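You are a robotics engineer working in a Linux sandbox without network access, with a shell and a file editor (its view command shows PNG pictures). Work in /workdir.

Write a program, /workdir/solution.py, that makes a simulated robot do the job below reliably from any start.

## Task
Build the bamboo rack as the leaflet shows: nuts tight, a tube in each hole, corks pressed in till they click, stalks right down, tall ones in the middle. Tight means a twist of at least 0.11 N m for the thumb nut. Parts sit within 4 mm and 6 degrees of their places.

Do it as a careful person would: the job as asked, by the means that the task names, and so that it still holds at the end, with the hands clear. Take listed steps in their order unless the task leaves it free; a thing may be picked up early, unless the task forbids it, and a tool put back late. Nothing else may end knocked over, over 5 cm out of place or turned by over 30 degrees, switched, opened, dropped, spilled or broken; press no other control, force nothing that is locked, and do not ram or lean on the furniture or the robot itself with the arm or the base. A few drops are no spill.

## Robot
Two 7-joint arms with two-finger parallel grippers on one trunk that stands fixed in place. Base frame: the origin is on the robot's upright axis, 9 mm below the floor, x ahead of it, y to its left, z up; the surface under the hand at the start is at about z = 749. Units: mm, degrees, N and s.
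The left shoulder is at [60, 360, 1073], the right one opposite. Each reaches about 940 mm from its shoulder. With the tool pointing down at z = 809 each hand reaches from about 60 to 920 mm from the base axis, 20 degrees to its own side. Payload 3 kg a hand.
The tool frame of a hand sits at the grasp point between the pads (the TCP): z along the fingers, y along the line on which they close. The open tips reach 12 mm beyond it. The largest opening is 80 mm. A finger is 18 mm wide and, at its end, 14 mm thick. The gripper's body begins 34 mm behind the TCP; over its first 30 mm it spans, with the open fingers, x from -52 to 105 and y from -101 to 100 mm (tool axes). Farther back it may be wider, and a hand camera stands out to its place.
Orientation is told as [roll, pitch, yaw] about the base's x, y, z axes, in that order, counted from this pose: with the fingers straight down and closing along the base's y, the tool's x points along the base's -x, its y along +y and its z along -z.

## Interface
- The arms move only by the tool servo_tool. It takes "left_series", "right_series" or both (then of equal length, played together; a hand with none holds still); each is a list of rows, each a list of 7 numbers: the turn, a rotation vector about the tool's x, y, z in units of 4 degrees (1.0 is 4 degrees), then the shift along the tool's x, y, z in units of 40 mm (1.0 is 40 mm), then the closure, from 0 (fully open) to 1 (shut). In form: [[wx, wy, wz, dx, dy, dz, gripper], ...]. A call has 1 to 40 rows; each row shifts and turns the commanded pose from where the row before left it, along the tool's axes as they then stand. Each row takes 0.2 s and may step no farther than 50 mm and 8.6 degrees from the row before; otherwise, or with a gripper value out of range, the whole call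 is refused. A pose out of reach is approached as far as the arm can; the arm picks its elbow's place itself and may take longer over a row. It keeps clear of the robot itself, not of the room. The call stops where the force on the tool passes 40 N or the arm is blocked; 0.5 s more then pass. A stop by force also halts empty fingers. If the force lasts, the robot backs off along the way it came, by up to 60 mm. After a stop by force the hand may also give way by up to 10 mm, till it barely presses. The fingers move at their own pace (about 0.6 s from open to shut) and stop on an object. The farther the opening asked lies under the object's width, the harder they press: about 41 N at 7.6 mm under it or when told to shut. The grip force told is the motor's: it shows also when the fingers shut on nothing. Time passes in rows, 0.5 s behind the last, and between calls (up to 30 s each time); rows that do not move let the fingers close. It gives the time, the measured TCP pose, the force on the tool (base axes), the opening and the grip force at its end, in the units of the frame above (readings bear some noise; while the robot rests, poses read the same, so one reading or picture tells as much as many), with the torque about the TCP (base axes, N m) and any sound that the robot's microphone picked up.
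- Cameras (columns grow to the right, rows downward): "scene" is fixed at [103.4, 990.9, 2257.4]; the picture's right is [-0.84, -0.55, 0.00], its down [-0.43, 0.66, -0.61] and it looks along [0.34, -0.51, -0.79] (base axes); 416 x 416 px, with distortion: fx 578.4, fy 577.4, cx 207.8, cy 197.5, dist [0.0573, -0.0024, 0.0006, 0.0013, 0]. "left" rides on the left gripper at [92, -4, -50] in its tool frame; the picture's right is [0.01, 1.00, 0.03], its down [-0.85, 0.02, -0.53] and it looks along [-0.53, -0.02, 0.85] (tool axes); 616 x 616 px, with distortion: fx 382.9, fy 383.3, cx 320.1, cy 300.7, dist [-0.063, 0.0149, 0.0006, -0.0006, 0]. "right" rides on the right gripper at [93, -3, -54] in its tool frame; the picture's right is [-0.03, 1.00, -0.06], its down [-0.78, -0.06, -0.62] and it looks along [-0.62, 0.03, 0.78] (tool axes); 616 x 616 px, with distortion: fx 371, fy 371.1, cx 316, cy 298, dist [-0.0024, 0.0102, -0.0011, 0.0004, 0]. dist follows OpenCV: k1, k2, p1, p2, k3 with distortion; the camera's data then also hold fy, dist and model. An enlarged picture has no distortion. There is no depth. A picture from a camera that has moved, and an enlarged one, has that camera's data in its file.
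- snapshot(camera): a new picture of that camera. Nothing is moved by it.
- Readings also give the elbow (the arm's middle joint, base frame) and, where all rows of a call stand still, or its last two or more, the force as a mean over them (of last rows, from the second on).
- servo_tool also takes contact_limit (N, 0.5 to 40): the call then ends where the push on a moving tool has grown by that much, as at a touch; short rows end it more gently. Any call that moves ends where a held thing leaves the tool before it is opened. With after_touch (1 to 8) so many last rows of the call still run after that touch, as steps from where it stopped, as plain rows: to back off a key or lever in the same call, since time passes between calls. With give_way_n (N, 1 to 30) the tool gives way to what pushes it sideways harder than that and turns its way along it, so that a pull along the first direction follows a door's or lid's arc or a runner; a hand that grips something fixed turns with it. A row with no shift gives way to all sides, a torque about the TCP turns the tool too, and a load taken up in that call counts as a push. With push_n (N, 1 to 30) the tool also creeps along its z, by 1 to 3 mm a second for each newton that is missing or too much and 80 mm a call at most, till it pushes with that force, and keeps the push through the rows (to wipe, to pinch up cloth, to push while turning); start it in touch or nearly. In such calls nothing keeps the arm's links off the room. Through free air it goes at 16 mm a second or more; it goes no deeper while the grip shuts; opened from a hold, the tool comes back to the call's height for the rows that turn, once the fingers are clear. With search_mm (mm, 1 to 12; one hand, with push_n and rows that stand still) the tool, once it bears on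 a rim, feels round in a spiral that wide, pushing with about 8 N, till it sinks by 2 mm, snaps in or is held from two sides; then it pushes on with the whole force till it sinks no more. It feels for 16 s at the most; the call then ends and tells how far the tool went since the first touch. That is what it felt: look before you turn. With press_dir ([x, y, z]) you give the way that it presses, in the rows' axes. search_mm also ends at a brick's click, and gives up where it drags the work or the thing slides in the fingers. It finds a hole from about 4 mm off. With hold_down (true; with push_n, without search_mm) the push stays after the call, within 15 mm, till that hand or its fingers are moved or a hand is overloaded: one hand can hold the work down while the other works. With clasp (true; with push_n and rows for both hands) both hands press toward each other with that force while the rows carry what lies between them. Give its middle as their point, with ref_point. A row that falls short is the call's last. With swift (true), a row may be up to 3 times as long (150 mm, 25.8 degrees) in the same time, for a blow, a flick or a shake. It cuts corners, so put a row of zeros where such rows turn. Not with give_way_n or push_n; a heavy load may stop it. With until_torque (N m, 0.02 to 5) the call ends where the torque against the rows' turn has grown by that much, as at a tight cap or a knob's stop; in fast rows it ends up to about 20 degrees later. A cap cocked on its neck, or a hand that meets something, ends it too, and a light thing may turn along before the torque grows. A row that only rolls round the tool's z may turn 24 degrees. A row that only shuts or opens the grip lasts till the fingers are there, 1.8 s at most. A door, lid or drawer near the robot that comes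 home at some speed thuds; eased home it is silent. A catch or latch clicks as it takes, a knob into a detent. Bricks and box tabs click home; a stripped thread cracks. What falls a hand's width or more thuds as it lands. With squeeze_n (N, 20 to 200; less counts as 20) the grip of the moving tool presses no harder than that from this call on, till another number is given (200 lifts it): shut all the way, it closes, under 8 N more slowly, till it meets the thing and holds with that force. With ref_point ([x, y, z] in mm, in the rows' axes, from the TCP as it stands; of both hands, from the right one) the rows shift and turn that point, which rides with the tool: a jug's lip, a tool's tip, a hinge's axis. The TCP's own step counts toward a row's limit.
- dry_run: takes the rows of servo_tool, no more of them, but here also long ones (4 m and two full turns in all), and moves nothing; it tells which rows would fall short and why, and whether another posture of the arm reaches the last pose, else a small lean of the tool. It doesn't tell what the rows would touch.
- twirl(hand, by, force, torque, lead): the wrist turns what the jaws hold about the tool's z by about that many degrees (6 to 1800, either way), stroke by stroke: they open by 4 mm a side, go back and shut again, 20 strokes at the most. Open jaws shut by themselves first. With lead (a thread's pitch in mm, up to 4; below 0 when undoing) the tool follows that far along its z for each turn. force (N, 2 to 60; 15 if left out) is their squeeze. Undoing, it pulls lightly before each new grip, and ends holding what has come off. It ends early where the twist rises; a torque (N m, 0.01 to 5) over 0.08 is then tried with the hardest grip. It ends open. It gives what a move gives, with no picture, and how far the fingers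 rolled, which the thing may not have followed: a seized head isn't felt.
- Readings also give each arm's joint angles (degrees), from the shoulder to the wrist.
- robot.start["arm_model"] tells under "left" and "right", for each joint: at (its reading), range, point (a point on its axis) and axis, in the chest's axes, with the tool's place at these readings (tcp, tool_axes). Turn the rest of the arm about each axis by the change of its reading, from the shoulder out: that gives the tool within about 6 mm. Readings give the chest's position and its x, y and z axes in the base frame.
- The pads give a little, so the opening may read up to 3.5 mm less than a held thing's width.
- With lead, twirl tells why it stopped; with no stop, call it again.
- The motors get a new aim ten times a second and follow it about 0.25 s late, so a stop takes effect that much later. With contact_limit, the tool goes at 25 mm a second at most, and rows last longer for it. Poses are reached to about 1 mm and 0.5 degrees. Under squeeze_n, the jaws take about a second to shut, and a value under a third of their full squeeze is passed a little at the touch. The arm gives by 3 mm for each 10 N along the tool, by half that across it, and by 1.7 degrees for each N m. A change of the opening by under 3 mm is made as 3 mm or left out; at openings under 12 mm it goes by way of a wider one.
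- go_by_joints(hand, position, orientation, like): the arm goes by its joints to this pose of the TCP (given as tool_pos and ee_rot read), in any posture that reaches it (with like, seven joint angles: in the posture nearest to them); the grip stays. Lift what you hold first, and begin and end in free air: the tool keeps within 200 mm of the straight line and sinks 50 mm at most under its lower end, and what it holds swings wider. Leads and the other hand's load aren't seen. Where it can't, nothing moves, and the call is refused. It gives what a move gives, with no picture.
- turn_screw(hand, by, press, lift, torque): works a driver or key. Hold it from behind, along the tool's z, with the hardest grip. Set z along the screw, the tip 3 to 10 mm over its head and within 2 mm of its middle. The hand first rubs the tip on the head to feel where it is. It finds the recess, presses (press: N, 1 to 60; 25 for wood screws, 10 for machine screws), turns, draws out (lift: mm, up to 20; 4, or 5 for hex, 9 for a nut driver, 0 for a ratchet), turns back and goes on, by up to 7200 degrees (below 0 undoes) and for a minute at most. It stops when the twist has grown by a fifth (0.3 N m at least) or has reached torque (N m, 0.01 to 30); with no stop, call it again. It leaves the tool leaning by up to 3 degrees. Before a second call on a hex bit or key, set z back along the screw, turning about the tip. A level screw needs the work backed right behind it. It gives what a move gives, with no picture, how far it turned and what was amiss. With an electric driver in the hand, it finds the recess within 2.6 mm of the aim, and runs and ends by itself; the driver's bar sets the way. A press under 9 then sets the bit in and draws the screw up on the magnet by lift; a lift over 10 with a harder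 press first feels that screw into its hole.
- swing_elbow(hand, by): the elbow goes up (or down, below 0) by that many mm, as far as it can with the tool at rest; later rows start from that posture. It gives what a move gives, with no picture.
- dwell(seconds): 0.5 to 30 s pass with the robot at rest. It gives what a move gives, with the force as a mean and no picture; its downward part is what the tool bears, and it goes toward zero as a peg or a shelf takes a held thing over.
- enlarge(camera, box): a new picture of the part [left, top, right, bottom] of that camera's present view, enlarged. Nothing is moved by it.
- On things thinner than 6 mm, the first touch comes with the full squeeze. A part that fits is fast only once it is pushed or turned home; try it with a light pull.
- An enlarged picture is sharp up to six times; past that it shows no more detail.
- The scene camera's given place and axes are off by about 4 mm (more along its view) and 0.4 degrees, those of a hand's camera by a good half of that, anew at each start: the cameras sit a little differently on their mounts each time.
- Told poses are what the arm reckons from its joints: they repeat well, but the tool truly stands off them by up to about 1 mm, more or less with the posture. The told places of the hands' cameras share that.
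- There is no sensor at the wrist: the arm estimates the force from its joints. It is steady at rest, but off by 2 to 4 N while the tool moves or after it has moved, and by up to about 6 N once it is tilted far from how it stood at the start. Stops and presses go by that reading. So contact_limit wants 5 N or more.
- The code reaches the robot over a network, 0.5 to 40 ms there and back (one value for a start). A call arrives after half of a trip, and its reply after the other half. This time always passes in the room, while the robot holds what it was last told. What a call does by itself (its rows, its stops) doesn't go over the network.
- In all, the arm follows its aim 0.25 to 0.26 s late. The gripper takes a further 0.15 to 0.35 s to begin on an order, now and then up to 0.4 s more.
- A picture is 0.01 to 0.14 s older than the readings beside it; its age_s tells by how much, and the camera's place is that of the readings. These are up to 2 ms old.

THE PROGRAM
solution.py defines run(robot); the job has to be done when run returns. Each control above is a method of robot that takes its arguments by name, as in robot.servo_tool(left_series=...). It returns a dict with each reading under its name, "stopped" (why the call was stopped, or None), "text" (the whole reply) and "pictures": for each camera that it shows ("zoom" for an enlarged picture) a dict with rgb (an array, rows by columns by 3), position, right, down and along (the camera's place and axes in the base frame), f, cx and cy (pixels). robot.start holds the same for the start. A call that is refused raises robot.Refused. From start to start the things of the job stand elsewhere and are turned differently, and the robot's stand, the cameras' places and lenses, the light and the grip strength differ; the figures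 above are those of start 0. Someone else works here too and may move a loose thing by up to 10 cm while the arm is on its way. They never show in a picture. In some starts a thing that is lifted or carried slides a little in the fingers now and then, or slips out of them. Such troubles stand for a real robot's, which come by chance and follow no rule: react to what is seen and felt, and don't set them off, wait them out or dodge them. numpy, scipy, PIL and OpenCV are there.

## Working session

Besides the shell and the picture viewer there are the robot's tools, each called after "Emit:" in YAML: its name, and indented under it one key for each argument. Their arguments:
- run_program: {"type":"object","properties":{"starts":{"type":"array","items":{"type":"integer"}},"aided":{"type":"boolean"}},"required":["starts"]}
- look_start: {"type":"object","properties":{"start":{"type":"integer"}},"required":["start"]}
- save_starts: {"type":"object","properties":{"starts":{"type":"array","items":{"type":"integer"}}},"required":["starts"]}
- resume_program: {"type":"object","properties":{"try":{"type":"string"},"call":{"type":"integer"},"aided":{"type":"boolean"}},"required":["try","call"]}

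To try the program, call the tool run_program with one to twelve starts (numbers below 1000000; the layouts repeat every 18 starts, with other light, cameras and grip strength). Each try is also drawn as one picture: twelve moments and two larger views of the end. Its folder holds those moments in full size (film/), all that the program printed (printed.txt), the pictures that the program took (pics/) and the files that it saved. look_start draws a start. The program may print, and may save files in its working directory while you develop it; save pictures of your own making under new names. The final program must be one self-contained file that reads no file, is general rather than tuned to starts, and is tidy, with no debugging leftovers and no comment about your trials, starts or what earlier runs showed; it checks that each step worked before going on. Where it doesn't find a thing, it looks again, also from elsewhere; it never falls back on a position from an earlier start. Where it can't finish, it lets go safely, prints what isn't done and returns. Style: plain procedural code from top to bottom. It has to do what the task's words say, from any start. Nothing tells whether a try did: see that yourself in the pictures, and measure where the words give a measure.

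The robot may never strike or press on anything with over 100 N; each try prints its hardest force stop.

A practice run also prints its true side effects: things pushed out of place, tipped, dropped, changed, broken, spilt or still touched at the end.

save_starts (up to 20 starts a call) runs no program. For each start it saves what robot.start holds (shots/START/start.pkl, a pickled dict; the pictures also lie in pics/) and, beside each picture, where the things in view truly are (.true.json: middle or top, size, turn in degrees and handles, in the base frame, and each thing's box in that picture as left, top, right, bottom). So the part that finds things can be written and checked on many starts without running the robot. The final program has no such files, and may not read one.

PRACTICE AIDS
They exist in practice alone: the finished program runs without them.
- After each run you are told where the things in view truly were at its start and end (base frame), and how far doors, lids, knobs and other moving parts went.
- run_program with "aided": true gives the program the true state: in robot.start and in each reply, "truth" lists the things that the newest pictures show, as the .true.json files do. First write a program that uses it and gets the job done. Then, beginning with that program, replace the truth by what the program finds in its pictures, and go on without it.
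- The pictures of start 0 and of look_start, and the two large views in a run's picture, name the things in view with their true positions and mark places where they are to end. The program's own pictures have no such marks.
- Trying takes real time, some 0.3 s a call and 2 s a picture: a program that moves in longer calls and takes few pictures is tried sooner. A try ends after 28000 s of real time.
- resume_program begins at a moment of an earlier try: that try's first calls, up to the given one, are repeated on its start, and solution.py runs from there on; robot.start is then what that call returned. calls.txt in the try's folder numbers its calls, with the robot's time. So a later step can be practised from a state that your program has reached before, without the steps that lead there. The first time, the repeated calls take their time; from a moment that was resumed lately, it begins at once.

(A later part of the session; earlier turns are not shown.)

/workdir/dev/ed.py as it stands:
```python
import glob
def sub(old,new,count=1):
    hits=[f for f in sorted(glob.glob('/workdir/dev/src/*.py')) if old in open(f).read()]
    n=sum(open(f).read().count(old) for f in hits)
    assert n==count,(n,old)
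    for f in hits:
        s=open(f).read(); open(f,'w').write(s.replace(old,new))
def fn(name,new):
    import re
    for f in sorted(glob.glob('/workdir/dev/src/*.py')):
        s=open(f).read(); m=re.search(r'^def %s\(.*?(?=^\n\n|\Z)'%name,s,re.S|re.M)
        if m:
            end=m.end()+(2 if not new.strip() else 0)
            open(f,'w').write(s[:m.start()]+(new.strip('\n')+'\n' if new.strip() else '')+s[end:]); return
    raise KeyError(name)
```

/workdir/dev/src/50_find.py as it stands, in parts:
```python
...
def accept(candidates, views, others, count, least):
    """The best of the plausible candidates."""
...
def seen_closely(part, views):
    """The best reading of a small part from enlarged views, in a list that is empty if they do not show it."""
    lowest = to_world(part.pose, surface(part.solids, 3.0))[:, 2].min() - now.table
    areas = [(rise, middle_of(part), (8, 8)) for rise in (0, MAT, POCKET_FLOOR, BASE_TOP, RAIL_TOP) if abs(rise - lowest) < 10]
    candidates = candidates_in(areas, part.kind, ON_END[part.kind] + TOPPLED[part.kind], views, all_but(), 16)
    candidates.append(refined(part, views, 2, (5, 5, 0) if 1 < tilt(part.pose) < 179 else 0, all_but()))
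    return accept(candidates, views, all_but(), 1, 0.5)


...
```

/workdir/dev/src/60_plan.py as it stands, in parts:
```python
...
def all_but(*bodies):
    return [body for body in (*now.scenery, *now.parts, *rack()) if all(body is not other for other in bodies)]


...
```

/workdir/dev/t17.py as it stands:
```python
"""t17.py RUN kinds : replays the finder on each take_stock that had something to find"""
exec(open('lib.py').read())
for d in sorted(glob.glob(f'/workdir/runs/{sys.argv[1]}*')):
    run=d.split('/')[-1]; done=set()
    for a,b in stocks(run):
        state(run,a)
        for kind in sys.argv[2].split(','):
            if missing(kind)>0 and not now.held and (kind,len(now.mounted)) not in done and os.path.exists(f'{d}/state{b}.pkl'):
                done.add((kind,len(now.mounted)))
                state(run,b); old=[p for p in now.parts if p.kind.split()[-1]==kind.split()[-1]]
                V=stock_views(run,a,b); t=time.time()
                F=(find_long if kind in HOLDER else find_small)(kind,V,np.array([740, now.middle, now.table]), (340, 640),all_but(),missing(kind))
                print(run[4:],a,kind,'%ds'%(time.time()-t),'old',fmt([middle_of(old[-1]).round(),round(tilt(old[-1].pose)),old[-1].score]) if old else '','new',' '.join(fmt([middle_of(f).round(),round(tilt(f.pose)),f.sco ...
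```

```bash
cd /workdir/dev; cat src/70_moves.py src/80_steps.py
```

```text
# ---------------------------------------------------------------- moving and looking

def rest_pose(hand):
    """Where a hand waits: aside, or over its half of the table if it holds something."""
    if load_of(hand):
        return drawn_in(hand, pose_of([680, now.base.pose[1, 3] + 340 * SIDE[hand], now.table + 370], tool_axes()))
    return pose_of([380, SIDE[hand] * 520, 1150], tool_axes())


def passes(hand, way):
    """Whether a way keeps clear of the other arm."""
    other = OTHER[hand]
    bodies = arm_bodies(other, tool(other), joints(other)) + ([with_leaves(held_part())] if load_of(other) else [])
    margin = clearance(*arm_skin(hand, tool(hand), joints(hand), 80, load_of(hand)), bodies, 45) - 8
    return all(clearance(*arm_skin(hand, pose, angles, 80, load_of(hand)), bodies, margin) >= margin for pose, angles in way)


def retire(hand):
    if miss(hand, rest_pose(hand)) > 20:
        travel(hand, rest_pose(hand))


def straighten(hand, pose, posture):
    """Puts an arm that has drifted out of its posture back into it, high over a pose."""
    height = np.array([now.table + 380])
    follow(hand, [ladder(hand, tool(hand), joints(hand), height)[0][0]])
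    high, posture = ladder(hand, pose, posture, height)[0]
    with suppress(now.robot.Refused):
        call("go_by_joints", hand=hand, position=high[:3, 3].tolist(), orientation=orientation_of(high), like=posture.tolist())


def travel(hand, goal, width=None, make_room=True):
    """Takes a hand through free air to a pose; the other arm makes room first."""
    over, down = route(hand, goal, max(opening(hand), width or 0))
    if make_room and not passes(hand, over + down):
        travel(OTHER[hand], rest_pose(OTHER[hand]), make_room=False)
    follow(hand, [pose for pose, _ in over], pace=20 if load_of(hand) else 44, rest=0)
    check_hold(hand)
    if miss(hand, over[-1][0]) > 15 or abs(joints(hand) - over[-1][1]).max() > 45:
        note("drifted", miss(hand, over[-1][0]), joints(hand), over[-1][1])
        straighten(hand, *over[-1])
        down = sum(route(hand, goal, max(opening(hand), width or 0)), [])
    follow(hand, [pose for pose, _ in down], width, rest=max(1, 4 - len(down)))
    check_hold(hand)
    if miss(hand, goal) > 5:
        raise Setback("the arm fell short")


def check_hold(hand):
    """Raises a setback if what the hand held has left it."""
    if load_of(hand) and opening(hand) < now.held.width - 5:
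        kind, now.held, now.unsure = now.held.kind, None, True
        raise Setback(f"the {kind} slipped out")


def look(hand, point=None, radius=0):
    """A view from a hand's camera; with a radius, enlarged to that many mm around the point."""
    hands = [gripper(tool(h), opening(h)) for h in HANDS]
    if not radius:
        return make_view(now.robot.snapshot(camera=hand)["pictures"][hand], hand, hands)
    lens = camera_at(hand, tool(hand))
    half = np.clip(radius / pixel_size(lens, point), lens.size / 12, lens.size / 2 - 1)
    middle = np.clip(project(lens, point), half, lens.size - half)
    box = np.r_[middle - half, middle + half].astype(int).tolist()
    return make_view(now.robot.enlarge(camera=hand, box=box)["pictures"]["zoom"], hand, hands)


def camera_at(hand, pose):
    return placed(now.lens[hand], pose @ now.camera[hand] @ now.camera_error[hand])


def look_from(hand, point, azimuth, elevation, distance, radius=0):
    pose = drawn_in(hand, view_pose(hand, point, azimuth, elevation, distance))
    travel(hand, shifted(pose, UP * max(0, now.table + 290 - pose[2, 3])), 80)
    return look(hand, point, radius)


def find_base():
    """Looks over the table until the base shows; gives its rough place and the views taken."""
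    views = []
    for aside, hand in product((0, 250, -250), HANDS):
        aim = np.array([710, 80 + aside + 60 * SIDE[hand], now.table])
        views.append(look_from(hand, aim, -35 * SIDE[hand], 55, 520))
        found = [board for view in views[-2:] for board in find_boards("base", [view], aim, (250, 400), [now.table], True)]
        if hand == HANDS[-1] and found and best_of(found)[0].score > 0.6:
            return best_of(found)[0], views
    raise Setback("the base is nowhere to be seen")


def mat_middle(hand):
    return np.array([740, now.middle + 290 * SIDE[hand], now.table])


def overview():
    """Views of the table from many sides, taken by the free hands."""
    views = []
    for hand in HANDS[::-1]:
        if not load_of(hand):
            retire(OTHER[hand])
            views += [look_from(hand, mat_middle(hand) + SIDE[hand] * aside * Y_AXIS, SIDE[hand] * azimuth, elevation, distance)
                      for aside, azimuth, elevation, distance in SURVEY]
    return views


def survey():
    """Looks at the whole table, calibrates the cameras on it and finds everything."""
    now.base, views = find_base()
    now.middle = now.base.pose[1, 3]
    views += overview()
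    points = calibrate(views)
    now.scale = now.base.scale
    base, shifts = thing("base", now.base.pose), grid(span(24, 2), span(24, 2), span(30, 2))
    base = placed(base, shifted(base.pose, shifts[scores([base], views, shifts, spacing=8.0).argmax()]))
    now.base = refined(base, views, 4, (0, 0, 3), spacing=4.0, resize=True)
    if now.base.score < 0.5:
        raise Setback("the base is not where it seemed to be")
    now.table = now.base.pose[2, 3]
    centre, reach = np.array([780, now.base.pose[1, 3], now.table]), (300, 640)
    now.parts = [rail for rail in find_boards("rail", views, centre, reach, [now.table + 17.5], True)[:1] if rail.score > 0.6]
    now.scale = now.parts[0].scale if now.parts else now.scale
    now.base = refined(thing("base", now.base.pose), views, 1, (0, 0, 1), spacing=4.0)
    now.table_edge = find_table_edge(views, now.base.pose[:3, 3])
    now.scenery = find_leaflet(points, views)
    for holder, hand in (("tube holder", "left"), ("stalk holder", "right")):
        mat = find_mat(holder, views, mat_middle(hand))
        now.scenery += mat
        if mat and holder == "tube holder":
            now.rests = [thing(kind, mat[0].pose) for kind in ("blocks", "pegs")]
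    for kind in ("short stalk", "tube", "cork", "sleeve", "nut"):
        find_missing(kind, views, centre, reach)
    note("survey", now.scale, now.table, [(body.kind, body.pose, body.score) for body in all_but()])
    show("survey", views[3:7:3] + views[9:13:3], all_but())


def missing(kind):
    """How many parts of a kind are unaccounted for; both kinds of stalk count together."""
    kinds = STEM if kind in STEM else (kind,)
    known = [part.kind for part in now.parts] + [name for name, _, _ in now.mounted]
    return sum(step[0] in kinds for step in STEPS) - sum(name in kinds for name in known)


def look_closer(part):
    """A small part as enlarged views from several sides show it, in a list that is empty if it is not there."""
    point, views = middle_of(part), []
    hand = min(HANDS, key=lambda hand: np.linalg.norm(point - shoulder(hand)))
    retire(OTHER[hand])
    for azimuth, elevation in ((-65, 55), (0, 48), (0, 85), (65, 55)):
        with suppress(Setback):
            views.append(look_from(hand, point, heading(point - shoulder(hand)) + azimuth, elevation, 400, 90))
    found = seen_closely(part, views)
    note("closer", part.kind, part.pose, part.score, [(seen.pose, seen.score) for seen in found])
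    show("closer", views, found)
    now.vain += [] if found else [point]
    return found


def find_missing(kind, views, centre, reach):
    """Adds the parts of a kind that are unaccounted for to the loose parts, as far as they can be found."""
    if missing(kind) > 0 and kind == "rail":
        heights = now.table + np.arange(0, ROD_TOP, 5)
        now.parts += [rail for rail in find_boards(kind, views, centre, reach, heights)[:1] if rail.score > 0.55]
    elif missing(kind) > 0 and kind in HOLDER:
        now.parts += find_long(kind, views, centre, reach, all_but(), missing(kind))
    elif missing(kind) > 0:
        for part in find_small(kind, views, centre, reach, all_but(), missing(kind)):
            if missing(kind) > 0 and plausible(part, views, all_but()):
                now.parts += [part] if credit(part) > 0.65 and tilt(part.pose) < 1 else look_closer(part)
    sort_stalks(views)


def sighted(body, views, others=None, reach=8.0):
    """A resting body, found again near where it was."""
    others, middle = others or all_but(body), pose_of(middle_of(body))
    shifts = grid(span(reach, 0.7), span(reach, 0.7), [0])
    yaws = span(4, 1.0) if body.kind in ("base", "rail", "mat") or tilt(body.pose) > 20 else [0]
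    turned = [placed(body, middle @ pose_of(0, turn(UP, yaw)) @ inverse(middle) @ body.pose) for yaw in yaws]
    match = np.array([scores([one], views, shifts, others, 3.0) for one in turned]) - 0.002 * np.linalg.norm(shifts, axis=1)
    yaw, shift = np.unravel_index(match.argmax(), match.shape)
    body = placed(body, shifted(turned[yaw].pose, shifts[shift]))
    body = fit([[body]], [(middle, (2, 2, 0.3), (0, 0, 2))], views, (1.5, 0.8, 0.5, 0.3), others)[0][0]
    body.score = scores([body], views, others=others)[0]
    return body


def true_up(view, others, sideways):
    """Turns a view a little so that it shows the rack at the right height, and with sideways also at the right place."""
    shifts = grid(span(5, 0.5), span(7, 0.5), [0])
    for _ in range(2):
        points = shown_edges(view, rack(), 2.5, others)[0]
        match = scores(rack(), [view], shifts @ view.pose[:3, :3].T, others, 2.5) - 0.025 * np.linalg.norm(shifts, axis=1)
        if len(points) > 20:
            right, down, _ = shifts[match.argmax()] / to_local(view.pose, points)[:, 2].mean()
            view.pose = view.pose @ advanced(np.eye(4), np.array([0, 0, 0, down, -right * sideways, 0]))
            note("trued", shifts[match.argmax()][:2], float(match.max())) if abs(shifts[match.argmax()]).max() > 1 else None


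def register(views, others=()):
    """Finds the rack roughly in the working hand's view and the watching hand's, whose aim may be a little off."""
    shifts, start = grid(span(6, 0.5), span(6, 0.5), [0]), now.base
    match = scores(rack(), views[:1], shifts, others)
    plain = match.max() > 0.55 and len(shown_edges(views[0], rack(), 2.0, others)[0]) > 200
    if plain:
        now.base = placed(start, shifted(start.pose, shifts[match.argmax()]))
    for view in views[1:]:
        true_up(view, others, plain)
    if not plain:
        now.base = placed(start, shifted(start.pose, shifts[scores(rack(), views, shifts, others).argmax()]))
    note("registered", plain, float(match.max()), difference(start.pose, now.base.pose)[:2])
    return views


def find_rack(views):
    """Finds the rack again, also if it has been moved."""
    base = sighted(now.base, views)
    if base.score < 0.5:
        kind, height = ("rail", RAIL_FOOT) if ("rail", 0, RAIL_FOOT) in now.mounted else ("base", 0)
        for board in find_boards(kind, views, now.base.pose[:3, 3], (250, 250), [now.table + height * now.scale])[:1]:
            yaw = heading(board.pose[:3, 0] * np.sign(board.pose[:3, 0] @ now.base.pose[:3, 0]))
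            now.base = thing("base", pose_of([*board.pose[:2, 3], now.table], turn(UP, yaw))) if board.score > 0.35 else now.base
        base = sighted(now.base, views)
    note("rack", base.score, base.pose)
    if base.score < 0.4:
        raise Setback("the rack is nowhere to be seen")
    now.base = base


def seen_at(step, views):
    """The part of a step as the views show it in its place or above that, with how far it rises above it."""
    others = [now.base] + [body for other, body in zip(now.mounted, rack()[1:]) if other != step]
    depth = ENTRY[step[0]] - step[2]
    part = thing(step[0], entry_of(step) @ on_base(0, -depth))
    shifts = grid(span(3, 0.75), span(3, 0.75), np.r_[np.arange(-2, 9, 0.5), np.arange(9, depth + 2)])
    match = scores([part], views, shifts, others) - np.minimum(0.003 * np.linalg.norm(shifts, axis=1), 0.05)
    seen = placed(part, shifted(part.pose, shifts[match.argmax()]))
    seen = refined(seen, views, 1, 1, others, reaches=(1.2, 0.8, 0.5, 0.3))
    plain = seen.score > (0.56 if step[0] in ("sleeve", "rail", "cork") else 0.35)
    seen.rise = seen.pose[2, 3] - part.pose[2, 3] if plain else np.inf
    note("in place", step, seen.score, difference(part.pose, seen.pose) * [1, 1, 1, 57, 57, 57])
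    show("check", views[:3], [seen] + others)
    return seen


def judge(step, views):
    """Counts the part of a step as mounted, or as loose if it is stuck above its place; tells whether it shows at all."""
    seen = seen_at(step, views)
    if seen.rise < 3 + PROUD.get(step[0], 0) and tilt(seen.pose) < (1 if step[0] == "rail" else 5):
        now.mounted[step] = inverse(now.base.pose) @ entry_of(step) @ on_base(0, step[2] - ENTRY[step[0]])
        fast = step[0] not in PROUD or (step[0] == "cork" and now.clicked)
        now.unfastened = None if fast else step
    elif seen.rise < np.inf:
        now.parts.append(seen)
    return seen.rise < np.inf


def take_stock():
    """Looks at the table anew and brings what is known of the rack and the loose parts up to date."""
    views = overview()
    find_rack(views)
    if not now.held:
        now.parts = [seen for seen in [sighted(part, views, reach=3.0) for part in now.parts] if seen.score > 0.42]
        for seat in open_seats():
            if missing(seat.kind) > 0:
                judge(seat.step, views)
        for kind in ("rail", "short stalk", "tube", "cork", "sleeve", "nut"):
            find_missing(kind, views, np.array([740, now.middle, now.table]), (340, 640))
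    note("stock", [(body.kind, body.pose, body.score) for body in now.parts])
    show("stock", views[1::3], all_but())
    now.unsure = False


def watch(hand, spots, work, eye):
    """Puts a hand where its camera sees some spots from another side than an eye does.

    The other hand is to work there in the given poses.
    """
    other, point = OTHER[hand], spots.mean(0)
    worker = [body for pose, angles in zip(work, solve(other, np.array(work), joints(other))[0])
              for body in arm_bodies(other, pose, angles)]
    marks = np.vstack([spots - 10 * UP, spots + 8 * UP])
    opaque = [body for body in obstacles() if body.kind in (*STEM, "cork") and distance_to(body, spots).min() > 5]
    poses = [tool(hand)] + [view_pose(hand, point, *place) for place in product(range(0, 360, 15), (20, 32), (340, 420, 520))]
    angles, costs = postures(hand, poses)
    for k in np.flatnonzero(np.isfinite(costs)):
        lens = camera_at(hand, poses[k])
        toward = point - lens.pose[:3, 3]
        unseen = abs(project(lens, marks) / lens.size - 0.5).max(1) > 0.42
        unseen |= hidden(marks, lens.pose[:3, 3], opaque + [worker[0], gripper(poses[k], 80)])
        costs[k] += (24 * unseen.mean() + 10 * (unit(toward * [1, 1, 0]) @ unit(point - eye)) ** 2
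                     + np.linalg.norm(toward) / 150 + (k > 0) * (1.5 + abs(angles[k] - joints(hand)).max() / 100))
< truncated lines 290-419 >
...the rack and the part that is to take it in to the views, and notes where they are."""
    hand, host = tool(now.held.hand), host_of(step)
    in_fingers = (hand, (1.5, 0.7, 1.5), (0.5, 0.5 if step[0] in PROUD else 2, 0.5))
    on_table = (now.base.pose, (2, 2, 0.7), (0, 0, 0.5))
    (part,), others = fit([[held_part()], rack()], [in_fingers, on_table], views, (1.5, 0.8))
    base, rack_score = others[0], scores(others, views, others=[part])[0]
    taker = others.pop(list(now.mounted).index(host) + 1 if host else 0)
    loose = taker.kind in ("tube", "cork")
    if loose:
        taker, shifts = placed(taker, base.pose @ on_base(*host[1:])), grid(span(3, 0.5), span(3, 0.5), [0])
        taker.pose = shifted(taker.pose, shifts[scores([taker], views, shifts, [part, *others], 1.5).argmax()])
    play = (entry_of(step), (1, 1, 0.3), (1.0 * loose, 1.0 * loose, 0))
    (part,), (taker,) = fit([[part], [taker]], [in_fingers, play], views, (1.2, 0.8, 0.5, 0.3), others, 1.5)
    part.score = scores([part], views, others=[taker, *others])[0]
    note("measured", part.score, difference(now.held.pose, inverse(hand) @ part.pose) * [1, 1, 1, 57, 57, 57], "rack", rack_score, difference(now.base.pose, base.pose)[[0, 1, 2, 5]] * [1, 1, 1, 57], "host", scores([taker], views, others=[part, *others])[0], (to_world(taker.pose, UP * length_of(taker.kind)) - to_world(base.pose @ on_base(*host[1:]), UP * length_of(taker.kind))) if host else "")
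    show("align", views, [part, taker, *others])
    if rack_score < 0.3:
        now.unsure = True
        raise Setback("the rack is not where it was")
    now.held.pose, now.base = inverse(hand) @ part.pose, base if host else taker
    if host:
        now.mounted[host] = inverse(base.pose) @ taker.pose
    return part.score


def side_views(step, work):
    """Views of the held part over its seat. The free hand looks from two sides if the holding one cannot see the seat."""
    hand, spots, length = now.held.hand, mouths(step), length_of(step[0])
    views = [look(hand)]
    in_the_way = views[0].hands + [with_leaves(held_part())] * (step[0] != "tube")
    _, shown = in_sight(views[0], spots, in_the_way)
    for _ in range(1 if shown.all() and now.held.tries == 1 else 2):
        watch(OTHER[hand], spots, [tool(hand), *work], views[-1].pose[:3, 3])
        views += [look(OTHER[hand], spot + UP * length / 8, 42 + length / 6) for spot in spots]
    return register(views, [held_part()])


def line_up(step, work):
    """Brings the held part upright and exactly over its seat; gives the tool's pose at which its foot meets the rack."""
    hand, kind = now.held.hand, step[0]
    for _ in range(3):
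        views = side_views(step, work)
        search_hold(views)
        clear = measure_hold(views, step) > 0.27
        part, entry = held_part().pose, entry_of(step)
        if kind == "rail":
            entry = entry @ pose_of(0, turn(UP, 0 if entry[:3, 0] @ part[:3, 0] > 0 else 180))
        else:
            entry[:3, :3] = turn_onto(part[:3, 2], UP) @ part[:3, :3]
        error, goal = difference(part, entry), entry @ inverse(now.held.pose)
        note("error", error * [1, 1, 1, 57, 57, 57])
        near = clear and np.hypot(*error[:2]) < 5 and np.degrees(np.linalg.norm(error[3:])) < 2.5
        follow(hand, [shifted(goal, UP * HOVER / (1 + near))], pace=10)
        check_hold(hand)
        if near:
            return goal
    raise Setback(f"the {kind} would not line up")


def wiggle(hand, home, reach):
    """Presses a part that has caught on a rim lightly down and circles it, wider and wider, to let it slip in."""
    pressing = at_height(home, tool(hand)[2, 3] - 1.7)
    spiral = [reach * min(1, angle / 720) * turn(UP, angle)[:, 0] for angle in range(0, 1000, 45)]
    follow(hand, [shifted(pressing, aside) for aside in (*spiral, 0)], pace=10, rest=0)


def dip_in(hand, goal):
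    """Dips one side of a cork into its tube, draws it to the wall in a zigzag and rights it, so that it finds the middle."""
    around, paths = obstacles() + arm_bodies(OTHER[hand], tool(OTHER[hand]), joints(OTHER[hand])), []
    for azimuth in range(0, 360, 30):
        low_side, across, _ = turn(UP, azimuth).T
        edge = (goal @ now.held.pose)[:3, 3] + held_part().solids[1][3] * low_side
        path = [pose_of(edge + out * low_side + aside * across - depth * UP, turn(across, lean)) @ shifted(goal, -edge)
                for lean, out, aside, depth in DIP]
        (angles,), (awkward,) = solve(hand, path[0][None], joints(hand))
        room = clearance(*arm_skin(hand, shifted(path[0], UP * 5), angles, opening(hand)), around, 8)
        if room > 0 and awkward < np.inf:
            paths.append((awkward - room + 5 * path[0][2, 2] + 3 * now.chance.random() * (now.held.tries > 1), path))
    if paths:
        path = min(paths, key=lambda option: option[0])[1]
        for leg in (path[:1], path[1:2], path[2:3], path[3:]):
            if not follow(hand, leg, pace=10, contact_limit=14):
                break
    else:
        lower(hand, shifted(goal, -UP * DIP[-1][3]), 9)


def slide_in(hand, home, depth):
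    """Lowers a part into its seat and wiggles it where it catches, except for a stalk that has missed its cork."""
    for reach in (1.2, 1.6, 2.0, None):
        lower(hand, shifted(home, -UP * 1.2), 9)
        short = tool(hand)[2, 3] - home[2, 3]
        if short < 2.7 or not reach or opening(hand) < now.held.width - 5 or (now.held.kind in STEM and short > depth - 6):
            return
        note("inserted", difference(home, tool(hand)))
        wiggle(hand, home, reach)


def mount(put):
    """Takes the held part to its seat, puts it in and sees that it is there."""
    hand, step = now.held.hand, put.body.step
    kind, depth = step[0], put.body.hover - HOVER
    now.held.tries += 1
    travel(hand, gateway(put.body, put.pose))
    goal, now.clicked = line_up(step, [put.pose, backed(put.pose, APPROACH)]), False
    if kind == "cork":
        dip_in(hand, goal)
    else:
        slide_in(hand, shifted(goal, -UP * depth), depth)
    short = tool(hand)[2, 3] - goal[2, 3] + depth
    note("inserted", difference(shifted(goal, -UP * depth), tool(hand)))
    if short > (20 if kind in GRIP_HEIGHTS else 2.7) and opening(hand) > now.held.width - 5:
        follow(hand, [shifted(tool(hand), UP * 5), shifted(goal, UP * max(HOVER, short - depth + 5))], pace=6)
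        now.held.tries += TRIES * (short > depth + 3)
        raise Setback(f"the {kind} would not go in")
    if kind == "cork":
        click_in(hand)
    release(hand, put.width)
    now.unsure = not judge(step, close_ups(hand, step))


def close_ups(hand, step):
    """Views of a step's place from the hand over it and from the watching one."""
    kind, middle = step[0], middle_of(thing(step[0], now.base.pose @ on_base(*step[1:])))
    return register([look(hand), look(OTHER[hand], middle, 150 if kind == "rail" else 35 + length_of(kind) / 2)])


def inspect(hand, step):
    """Where a mounted part stands and how far it rises above its place; it no longer counts as mounted if it has gone."""
    seen = seen_at(step, close_ups(hand, step))
    if seen.rise > PROUD[step[0]] + 4:
        del now.mounted[step]
        now.unfastened, now.unsure = None, True
        raise Setback(f"a {step[0]} has left its place")
    return seen


def click_in(hand):
    """Presses on a cork harder and harder until it clicks or the fingers slide down it, then eases off."""
    start = tool(hand)
    for _ in range(14):
        if not now.clicked and now.read[hand + "_contact_force"][2] < 31 and miss(hand, start) < 7:
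            follow(hand, [shifted(now.aim[hand], -2 * UP)], pace=1.5, rest=0)
    follow(hand, [at_height(now.aim[hand], tool(hand)[2, 3] - 0.5)], pace=4)


def go_over(step, height, width):
    """Brings the handier tool, pointing down, over a mounted part, for work that high above its foot; gives the hand."""
    part = thing(step[0], pose_of((now.base.pose @ now.mounted[step] @ on_base(0, PROUD[step[0]]))[:3, 3]))
    grip = Record(pose=pose_of(UP * height, tool_axes()), width=width)
    around = [body for body in obstacles() if np.linalg.norm(body.pose[:3, 3] - part.pose[:3, 3]) > 10]
    ways = [(easiest(stance, around), hand) for hand in HANDS for stance in stances(hand, part, [grip])]
    ways = [(way.cost + miss(hand, way.pose) / 100, hand, way.pose) for way, hand in ways if way.cost < np.inf]
    if not ways:
        now.unsure = True
        raise Setback(f"a {step[0]} is out of reach")
    _, hand, pose = min(ways)
    travel(hand, backed(pose, 22), width and width + 10)
    work = [pose @ pose_of(0, turn(UP, spin)) for spin in (range(0, 360, 45) if step[0] == "nut" else (0,))]
    watch(OTHER[hand], part.pose[None, :3, 3], work, camera_at(hand, tool(hand)).pose[:3, 3])
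    return hand


def upright_over(hand, part, height):
    """The tool's pose, turned as it is and pointing straight down, at a height above a part's foot."""
    return pose_of(part.pose[:3, 3] + UP * height, tool_axes(yaw=now.read[hand + "_ee_rot"][2]))


def press_cork(step):
    """Presses a cork in with the shut fingertips until it clicks."""
    height = length_of("cork") + TIP
    hand, now.clicked = go_over(step, height, 0), False
    touch = upright_over(hand, inspect(hand, step), height)
    lower(hand, backed(touch, -2), 8)
    click_in(hand)
    follow(hand, [backed(touch, 30)], pace=15)
    if not now.clicked:
        cork = inspect(hand, step)
        if cork.rise > 1.4 or cork.score < 0.65:
            raise Setback("a cork would not click")


def track_rack(hand, step):
    """Takes a hand off a nut and finds the rack again; gives the angle by which the rack has turned along with the nut."""
    set_jaws(hand, 34)
    follow(hand, [backed(tool(hand), 24)], pace=12)
    views, start = [look(hand), look(OTHER[hand])], now.base.pose
    guesses = [start @ on_base(step[1], 0) @ pose_of(0, turn(UP, -angle)) @ on_base(-step[1], 0) for angle in (0, 7, 14)]
    base = best_of([sighted(thing("base", guess), views, all_but(now.base), 12) for guess in guesses])[0]
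    note("tracked", base.score, difference(start, base.pose)[[0, 1, 5]] * [1, 1, 57])
    if base.score < 0.45:
        now.unsure = True
        raise Setback("the rack has moved")
    now.base = base
    return -np.degrees(difference(start, base.pose)[5])


def wrench(hand):
    """Turns a seated nut on a little with the hardest grip; gives the twist, which is what falls away as the jaws open."""
    set_jaws(hand, 0, squeeze_n=200)
    follow(hand, [now.aim[hand] @ pose_of(0, turn(UP, angle)) for angle in (2.5, 5, 7.5)])
    loaded = now.read[hand + "_wrist_torque"][2]
    set_jaws(hand, 30)
    note("twist", float(loaded - now.read[hand + "_wrist_torque"][2]))
    return loaded - now.read[hand + "_wrist_torque"][2]


def tighten(step):
    """Twirls a nut down its rod with a light grip, then wrenches it until it is felt to be tight twice, or very clearly."""
    grip = next(way for way in grips("nut") if way.lean == 0)
    hand, seated, felt = go_over(step, grip.pose[2, 3], grip.width), 0, 0
    for _ in range(14):
        nut = inspect(hand, step)
        follow(hand, [backed(upright_over(hand, nut, grip.pose[2, 3]), way) for way in (15, 0)], pace=5, contact_limit=9)
        if seated and nut.rise < 2.5:
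            for _ in range(3):
                twist = wrench(hand) if felt < 2 else 0
                felt += (twist > TWIST) + (twist > 1.6 * TWIST)
            seated = seated - 1 if twist > TWIST / 5 else 0
            if felt + (track_rack(hand, step) > 2.5) >= 2:
                return
            continue
        if seated and nut.rise > 4:
            call("twirl", hand=hand, by=-120, torque=0.08)
        seated = 3 if call("twirl", hand=hand, by=1800, lead=PITCH, torque=0.08)["stopped"] else 0
        track_rack(hand, step)
    raise Setback("a nut would not go tight")


def advance():
    """Does the next thing that the job needs."""
    seats = open_seats()
    checkpoint([seat.step for seat in seats])
    if not now.scenery:
        survey()
    elif now.unsure:
        take_stock()
    elif now.unfastened:
        fasten = tighten if now.unfastened[0] == "nut" else press_cork
        fasten(now.unfastened)
        now.unfastened = None
    elif now.held:
        if now.held.tries < TRIES and (put := plan_put(seats)):
            mount(put)
        else:
            put_aside()
    elif not now.mounted and (plan := plan_base()):
        slide_base(plan)
    elif plan := plan_step(seats):
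        note("plan", plan.pick.body.kind, plan.hand, "lean", plan.grip.lean, plan.grip.pose[:3, 3], "pick", plan.pick.pose, plan.pick.width, plan.pick.cost, "put", plan.put.pose, plan.put.width, plan.put.cost, hasattr(plan.put.body, "step"))
        pick_up(plan)
        deliver = mount if hasattr(plan.put.body, "step") else set_down
        deliver(plan.put)
    else:
        loosen(parts_for(seats))
        raise Setback(f"no {seats[0].kind} can be taken")


def undone():
    """What the job still lacks, and how often."""
    lacking = [f"{step[0]} not in its place" for step in STEPS if step not in now.mounted]
    return Counter(lacking + ([f"{now.unfastened[0]} not fast"] if now.unfastened else []))


def build():
    """Works until the job is done or no longer gets on; then lets go and takes the hands away."""
    fruitless, fewest = 0, len(STEPS)
    while undone() and fruitless < PATIENCE:
        try:
            advance()
        except (Setback, now.robot.Refused) as setback:
            print("Trying again:", setback)
            note("SETBACK", setback)
            now.setbacks += 1
        fruitless += 1
        if sum(undone().values()) < fewest:
            fruitless, now.setbacks, fewest = 0, 0, sum(undone().values())
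    with suppress(Setback, now.robot.Refused):
        if now.held:
            put_aside()
    for hand in HANDS:
        with suppress(Setback, now.robot.Refused):
            retire(hand)
    lacking = "; ".join(f"{count} x {what}" for what, count in undone().items())
    print(f"Not done: {lacking}" if lacking else "The rack is built.")


def run(robot):
    start = robot.start
    vars(now).update(robot=robot, read=dict(start), arms=start["arm_model"], closure=dict.fromkeys(HANDS, 0.0),
                     chest=pose_of(start["chest position"], np.transpose(start["chest axes"])), scale=1.0, table=745.0,
                     camera_error=dict.fromkeys(HANDS, np.eye(4)), scenery=[], rests=[], parts=[], vain=[], failed_grips=[], mounted={},
                     held=None, unfastened=None, unsure=False, clicked=False, setbacks=0, chance=np.random.default_rng(0))
    now.base = thing("base", pose_of([700, 0, now.table]))
    now.aim = {hand: tool(hand) for hand in HANDS}
    now.lens = {hand: make_view(start["pictures"][hand], hand, []) for hand in HANDS}
    now.camera = {hand: inverse(tool(hand)) @ now.lens[hand].pose for hand in HANDS}
    build()
```

```bash
cd /workdir/dev; tail -n 10 src/70_moves.py; sed -n 1,125p src/80_steps.py
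```

```text
                     + np.linalg.norm(toward) / 150 + (k > 0) * (1.5 + abs(angles[k] - joints(hand)).max() / 100))
    for k in np.argsort(costs)[:np.isfinite(costs).sum()]:
        skin = arm_skin(hand, poses[k], angles[k], 80)
        if clearance(*skin, obstacles(), 30) >= 30 and clearance(*skin, worker, 55) >= 55:
            if k == 0 or passes(hand, sum(route(hand, poses[k], 80), [])):
                note("watch", hand, k, costs[k], poses[k])
                return travel(hand, poses[k], 80) if k else None
    retire(hand)


# ---------------------------------------------------------------- the job

def lower(hand, goal, limit):
    """Lowers the tool to a pose, slowly at first and at last, until it is there or meets something."""
    depth = max(tool(hand)[2, 3] - goal[2, 3], 0)
    heights = np.unique(np.clip(np.r_[0:6:2, 6:depth - 12:5, depth - np.arange(2, 13, 2)], 0, depth))
    if not follow(hand, [shifted(goal, UP * height) for height in heights[::-1]], contact_limit=limit):
        now.aim[hand] = at_height(goal, tool(hand)[2, 3])


def doubt(parts):
    """Forgets where some parts are, so that they are looked for anew and more closely."""
    now.parts = [other for other in now.parts if all(other is not part for part in parts)]
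    now.vain, now.unsure = now.vain + [middle_of(part) for part in parts], True


def loosen(parts):
    """Drags one of the parts to where the jaws have more room, if the fingertips reach any."""
    plan = plan_drag(parts)
    doubt(parts)
    if plan:
        note("drag", plan.hand, plan.pose, plan.pull)
        travel(plan.hand, backed(shifted(plan.pose, UP * 8), APPROACH), 0)
        follow(plan.hand, [shifted(plan.pose, UP * 8)], pace=12)
        lower(plan.hand, shifted(plan.pose, -UP * 3), 6)
        pressing = shifted(now.aim[plan.hand], -UP * 2.2)
        follow(plan.hand, [pressing, shifted(pressing, plan.pull), shifted(pressing, plan.pull + UP * 25)], pace=5)


def pick_up(plan):
    """Looks at the part once more from close by, takes it and lifts it clear."""
    hand, part = plan.hand, plan.pick.body
    travel(hand, gateway(part, plan.pick.pose), plan.pick.width)
    view = look(hand)
    seen, now.unsure = sighted(part, [view]), True
    note("sighted", part.kind, seen.score, difference(part.pose, seen.pose))
    show("pick", [view], [seen])
    if seen.score < 0.36:
        doubt([part])
        raise Setback(f"the {part.kind} is not where it was")
    grasp = seen.pose @ inverse(part.pose) @ plan.pick.pose
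    follow(hand, [backed(grasp, 35)], pace=15, rest=0)
    if not follow(hand, [backed(grasp, way) for way in (6, 4, 2, 0)], pace=5, contact_limit=8):
        note("touched", miss(hand, grasp))
        if miss(hand, grasp) > 4:
            now.failed_grips.append(grasp)
            raise Setback(f"something is in the way of the {part.kind}")
        follow(hand, [shifted(grasp, UP)], pace=5)
    set_jaws(hand, 0, squeeze_n=20 if part.kind in STEM else 200)
    if not -4.5 < opening(hand) - plan.grip.width < 2:
        set_jaws(hand, plan.pick.width)
        now.failed_grips.append(grasp)
        raise Setback(f"the jaws missed the {part.kind}")
    now.held = Record(hand=hand, kind=part.kind, width=opening(hand), tries=0,
                      pose=inverse(tool(hand)) @ grasp @ inverse(plan.grip.pose),
                      origin=Record(pose=grasp, width=plan.pick.width, body=Record(**vars(seen), hover=LIFT)))
    now.held.pose[1, 3] = inverse(plan.grip.pose)[1, 3]
    now.parts, now.unsure = [other for other in now.parts if other is not part], False
    if part.kind != "base":
        lift(hand, plan.pick.width)


def lift(hand, width):
    """Lifts a part that has just been taken; puts it back if the jaws tell that it has slid."""
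    start = tool(hand)
    follow(hand, [shifted(start, UP * way) for way in (5, 15, 30, LIFT)])
    check_hold(hand)
    if opening(hand) < now.held.width - 0.8:
        kind, now.unsure = now.held.kind, True
        lower(hand, start, 6)
        release(hand, width)
        raise Setback(f"the {kind} slid in the fingers")


def release(hand, width):
    set_jaws(hand, width)
    now.held = None
    follow(hand, [backed(tool(hand), APPROACH)], pace=20)


def slide_base(plan):
    """Pinches the base between a hole and its edge and slides it to where the arms reach all of it."""
    pick_up(plan)
    follow(plan.hand, [shifted(plan.put.pose, UP)], pace=12)
    pose = held_part().pose
    now.base = thing("base", pose_of([*pose[:2, 3], now.table], turn(UP, heading(pose[:3, 0]))))
    release(plan.hand, plan.put.width)
    seen = sighted(now.base, [look(plan.hand)])
    note("slid", seen.score, difference(now.base.pose, seen.pose) * [1, 1, 1, 57, 57, 57])
    now.base, now.unsure = (seen, False) if seen.score > 0.6 else (now.base, True)


def set_down(put):
    hand = now.held.hand
    travel(hand, gateway(put.body, put.pose))
    lower(hand, shifted(put.pose, -UP * 0.5), 6)
    now.parts.append(thing(now.held.kind, put.body.pose))
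    release(hand, put.width)


def put_aside():
    """Sets the held part down at a free place, as gently as its lie in the fingers allows, or else where it was taken."""
    spots, now.unsure = free_spots(held_part()), True
    puts = (plan_put([placed(spot, shifted(spot.pose, UP * drop)) for spot in spots]) for drop in (0, 4, 8, 16))
    set_down(next(filter(None, puts), now.held.origin))


def search_hold(views):
    """Finds roughly how the held part lies in the fingers."""
    hand, part, group = tool(now.held.hand), held_part(), rack()
    shifts = grid(span(8, 0.7), [0], span(10, 0.7)) @ hand[:3, :3].T
    angles = span(12, 1.5) if part.kind not in PROUD else span(30 * (now.held.tries > 1), 3)
    swings = [thing(part.kind, hand @ pose_of(0, turn(Y_AXIS, angle)) @ now.held.pose) for angle in angles]
    match = np.array([scores([body], views, shifts, group) for body in swings])
    match -= 0.004 * (np.linalg.norm(shifts, axis=1) + np.minimum(abs(angles), 12)[:, None])
    swing, shift = np.unravel_index(match.argmax(), match.shape)
    now.held.pose = inverse(hand) @ shifted(swings[swing].pose, shifts[shift])


def measure_hold(views, step):
    """Fits the held part, the rack and the part that is to take it in to the views, and notes where they are."""
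    hand, host = tool(now.held.hand), host_of(step)
    in_fingers = (hand, (1.5, 0.7, 1.5), (0.5, 0.5 if step[0] in PROUD else 2, 0.5))
    on_table = (now.base.pose, (2, 2, 0.7), (0, 0, 0.5))
    (part,), others = fit([[held_part()], rack()], [in_fingers, on_table], views, (1.5, 0.8))
```

```bash
cd /workdir/dev; cat > _e.py <<'EOF'
from ed import *
sub("azimuth, elevation, 400, 90))","azimuth, elevation, 400, 120))")
sub("return accept(candidates, views, all_but(), 1, 0.5)","return accept(candidates, views, all_but(), 1, 0.55)")
EOF
python3 _e.py; cat debug.py; cat sab.py; (timeout 560 python3 t17.py 046 "sleeve,nut,cork" > _a.txt 2>&1 & timeout 560 python3 t17.py 042 "sleeve,nut,cork" > _b.txt 2>&1; wait); cat _a.txt _b.txt
```

```text
# ================= development aids (not part of the final program)
import pickle, time, traceback, os
_LOG = open("log.txt", "w"); _T0 = time.time(); _N = [0, 0]
def _f(v):
    if isinstance(v, np.ndarray) and v.shape == (4, 4):
        e = Rotation.from_matrix(v[:3, :3]).as_matrix()
        return "<%s z%s x%s>" % (_f(v[:3, 3]), _f(np.round(e[:, 2], 2) + 0), int(heading(e[:, 0])))
    if isinstance(v, (list, tuple, np.ndarray)): return "[" + " ".join(_f(x) for x in v) + "]"
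    if isinstance(v, (float, np.floating)): return ("%.2f" % v if abs(v) < 10 else "%.1f" % v).rstrip("0").rstrip(".")
    return str(v)
def note(*a):
    _LOG.write("%4d %5.0f #%d " % (time.time() - _T0, getattr(now, "read", {}).get("time_s", 0), _N[0]) + " ".join(_f(x) for x in a) + "\n"); _LOG.flush()
def show(tag, views, bodies):
    ims = []
    for view in views:
        im = view.rgb.copy()
        for b in bodies:
            P, _ = shown_edges(view, [b], max(.5, 6 * pixel_size(view, b.pose[:3, 3])), [o for o in bodies if o is not b])
            for u in project(view, P): cv2.circle(im, (int(u[0] * 8), int(u[1] * 8)), 5, (255, 0, 255), -1, cv2.LINE_AA, 3)
        ims.append(im[::-1, ::-1])
    _N[1] += 1
    cv2.imwrite("d%03d_%s.jpg" % (_N[1], tag), np.hstack(ims)[..., ::-1]); note("pic", _N[1], tag)
    if KEEP: pickle.dump(dict(scale=now.scale, views=[dict(jpg=cv2.imencode(".jpg", v.rgb, [1, 97, cv2.IMWRITE_JPEG_SAMPLING_FACTOR, cv2.IMWRITE_JPEG_SAMPLING_FACTOR_444])[1], pose=v.pose, f=v.f, centre=v.centre, hand=v.hand, hands=v.hands) for v in views], bodies=bodies, state=_state()), open("d%03d.pkl" % _N[1], "wb"))
def _state():
    s = {k: v for k, v in vars(now).items() if k != "robot"}
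    s["read"] = {k: v for k, v in s["read"].items() if k != "pictures"}
    s["lens"] = {h: Record(f=v.f, centre=v.centre, size=v.size, pose=v.pose) for h, v in s["lens"].items()}
    return s
class _Stop(BaseException): pass
def checkpoint(*a):
    note("=====", *a); pickle.dump(_state(), open("state%d.pkl" % _N[0], "wb"))
    if STOP is not None and len(now.mounted) >= STOP: raise _Stop
class _Robot:
    def __init__(s, r): s.r = r; s.start = r.start; s.Refused = r.Refused
    def __getattr__(s, name):
        def f(**k):
            try: r = getattr(s.r, name)(**k)
            except s.r.Refused as e: _N[0] += 1; note("REFUSED", name, e); raise
            _N[0] += 1
            if name not in ("snapshot", "enlarge"):
                h = k.get("hand") or ("left" if "left_series" in k else "right")
                extra = [l for l in r["text"].split("\n") if l and not l.startswith(("left_", "right_", "chest", "time_s")) and "joints allow" not in l and "stops so far" not in l]
                _LOG.write("     %5.0f #%d . %s %s %s %s -> %s F%s w%s %s\n" % (r.get("time_s", 0), _N[0], name[:5], h[0], len(k.get(h + "_series", [])), _f([(a, b) for a, b in k.items() if "series" not in a and a != "hand"]), _f(r.get(h + "_tool_pos")) + " e" + _f(np.round(r[h + "_tool_pos"] - now.aim[h][:3, 3], 1)), _f(r.get(h + "_contact_force")), r.get(h + "_grip_width"), " | ".join(extra).replace("the force on the tool changed by as much as was asked; the commanded pose now lies on the row's line, as far along as the tool got", "CONTACT")))
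            if "truth" in r and getattr(now, "unfastened", None) and now.unfastened[0] == "nut":
                T = r["truth"]; T = T["things"] if isinstance(T, dict) else T
                _LOG.write("       TRUTH " + " ".join("%s %s y%s" % (t["name"][-4:], _f(t["centre"]), t["yaw"]) for t in T if t["name"] in ("thumb nut", "rack base")) + "\n")
            return r
        return f
_run = run
def run(robot):
    try:
        if RESUME:
            vars(now).update(vain=[], failed_grips=[], setbacks=0, chance=np.random.default_rng(0)); vars(now).update(pickle.loads(RESUME[1])); _N[0] = RESUME[0]; now.robot = _Robot(robot); now.read.update(robot.start)
            now.rests = [thing(k, r.pose) for r in now.rests[:1] for k in ('blocks', 'pegs')]
            (EXPERIMENT or build)()
        else: _run(_Robot(robot))
    except _Stop: pass
    except Exception: note(traceback.format_exc()); print("CRASH", traceback.format_exc()[-600:])
    note("END")

_follow = follow; _SAB = Record(rng=None, last=None, count=Counter())
def follow(hand, poses, width=None, pace=44, rest=1, **options):
    if pace == 20 and rest == 0 and load_of(hand) and now.held is not _SAB.last and now.held.kind != "base" and len(poses) > 1:
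        _SAB.last = now.held; kind = now.held.kind.split()[-1]
        _SAB.rng = _SAB.rng or np.random.default_rng(int(abs(now.lens["left"].f * 1000)) + SEED)
        if _SAB.rng.random() < DROP.get(kind, 0) and _SAB.count[len(now.mounted)] < REPEAT:
            _SAB.count[len(now.mounted)] += 1
            k = 0 if _SAB.rng.random() < 0.25 else int(_SAB.rng.integers(0, len(poses)))
            if k: _follow(hand, poses[:k], pace=20, rest=0)
            note("SABOTAGE", kind, k, len(poses), held_part().pose)
            _follow(hand, poses[k:k + 1], min(80, now.held.width + 40), pace=20, rest=2)
            _follow(hand, poses[k + 1:k + 2], pace=20)
            return _follow(hand, [], 0, rest=2)
    return _follow(hand, poses, width, pace, rest, **options)
start108 89 sleeve 3s old [[655 416 781] 0 1.04] new [[655 416 781] 0 1.07] [0.46 0.38]
start108 185 nut 7s old [[645 -285 762] 0 0.95] new [[645 -285 762] 0 1] [0.41]
start109 142 nut 8s old [[658 -57 751] 0 0.93] new [[658 -57 755] 180 0.8] []
start109 208 nut 34s old [[658 -57 751] 0 0.7] new [[658 -57 755] 180 0.79] []
start110 69 sleeve 13s old [[625 174 749] 90 0.98] new [[624 173 748] 90 0.68] [0.44 0.43 0.38]
start110 249 nut 47s old [[594 -284 756] 0 0.8] new [[535 -313 752] 93 0.5] []
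start111 67 sleeve 25s old [[691 146 755] 90 1] new  []
start111 443 cork 8s old [[678 -330 764] 0 0.87] new [[678 -330 764] 0 1.08] []
start111 639 cork 49s old  new [[648 70 777] 83 0.48] [0.46 0.42 0.42]
start112 68 sleeve 4s old [[576 238 755] 0 1.04] new [[576 238 755] 0 1.08] []
start112 238 nut 8s old [[580 -78 738] 0 0.97] new [[580 -78 738] 0 0.98] []
start112 308 nut 8s old [[638 -199 745] 0 0.98] new [[638 -199 745] 0 1.02] []
start113 137 nut 41s old [[676 -181 749] 0 0.78] new  []
start113 254 nut 40s old  new  []
start114 69 sleeve 3s old [[648 136 763] 0 1.01] new [[648 136 763] 0 0.97] []
start114 205 nut 7s old [[617 -196 735] 0 0.85] new [[617 -197 736] 0 0.86] []
start116 131 nut 8s old [[702 36 741] 0 0.93] new [[702 36 741] 0 0.96] []
start116 334 cork 61s old [[732 97 749] 89 0.64] new [[732 97 748] 91 0.59] []
start116 695 cork 57s old  new [[721 85 750] 58 0.48] [0.42]
start97 80 sleeve 4s old [[604 242 775] 0 1.02] new [[604 242 775] 0 1.04] []
start97 152 sleeve 4s old [[732 51 767] 0 1.05] new [[732 51 767] 0 1.04] []
start97 320 nut 7s old [[607 -185 749] 0 0.9] new [[607 -185 749] 0 0.93] [0.38]
start97 734 cork 8s old  new [[1058 -94 754] 0 0.85] []
start0 92 sleeve 4s old [[737 219 782] 0 0.78] new [[737 218 782] 0 1] []
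start0 431 cork 18s old [[644 -76 764] 95 0.61] new [[644 -76 763] 94 0.67] []
start1 69 sleeve 8s old [[615 196 754] 89 0.75] new [[615 196 754] 89 0.81] []
start2 69 sleeve 10s old [[681 186 756] 90 0.72] new [[681 186 756] 90 0.76] [0.41 0.39 0.37]
start2 191 nut 7s old [[535 -332 749] 0 0.72] new [[535 -332 749] 0 0.92] []
start2 259 nut 7s old [[677 -156 749] 0 0.8] new [[677 -156 749] 0 0.97] []
start2 525 cork 9s old [[947 145 753] 180 0.71] new [[947 145 753] 180 0.93] []
start2 628 cork 8s old [[727 -258 761] 0 0.89] new [[727 -258 761] 0 1] []
start21 88 sleeve 10s old [[685 381 756] 82 0.67] new [[829 260 760] 77 0.84] [0.42 0.36]
start24 67 sleeve 4s old [[647 143 764] 0 0.82] new [[647 143 764] 0 0.97] [0.36]
start24 138 sleeve 4s old [[647 143 764] 0 0.83] new [[647 143 764] 0 0.98] []
start24 239 nut 8s old [[593 -347 744] 0 0.72] new [[593 -347 744] 0 0.94] []
start24 349 nut 7s old [[639 -409 745] 0 0.78] new [[639 -409 745] 0 0.98] []
start24 506 cork 9s old [[656 -338 748] 0 0.88] new [[656 -338 748] 0 1.03] []
start24 637 cork 9s old [[745 -463 748] 0 0.8] new [[745 -463 748] 0 0.9] []
start29 70 sleeve 23s old [[818 257 771] 0 0.75] new [[603 148 785] 0 0.98] []
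start29 121 sleeve 4s old [[802 145 763] 0 0.85] new [[802 145 763] 0 1.07] []
start29 237 nut 8s old [[685 -180 753] 0 0.83] new [[685 -180 753] 0 0.98] []
start29 491 cork 9s old [[684 -215 749] 0 0.63] new [[684 -215 757] 180 0.88] [0.79]
start29 597 cork 9s old [[732 -188 756] 0 0.93] new [[734 -184 757] 180 0.72] []
start29 706 cork 9s old [[632 -79 747] 0 0.59] new [[634 -80 749] 180 0.85] []
start41 87 sleeve 4s old [[709 503 768] 0 0.74] new [[709 503 768] 0 0.96] []
start41 193 nut 8s old [[695 11 744] 0 0.72] new [[695 11 744] 0 0.93] []
start58 69 sleeve 4s old [[586 210 755] 0 0.84] new [[586 211 755] 0 1.04] []
start58 141 sleeve 4s old [[747 296 762] 0 0.78] new [[747 296 762] 0 1] []
start58 308 nut 30s old [[1067 90 742] 110 0.75] new [[1056 727 741] 88 0.57] [0.49 0.46 0.41]
```

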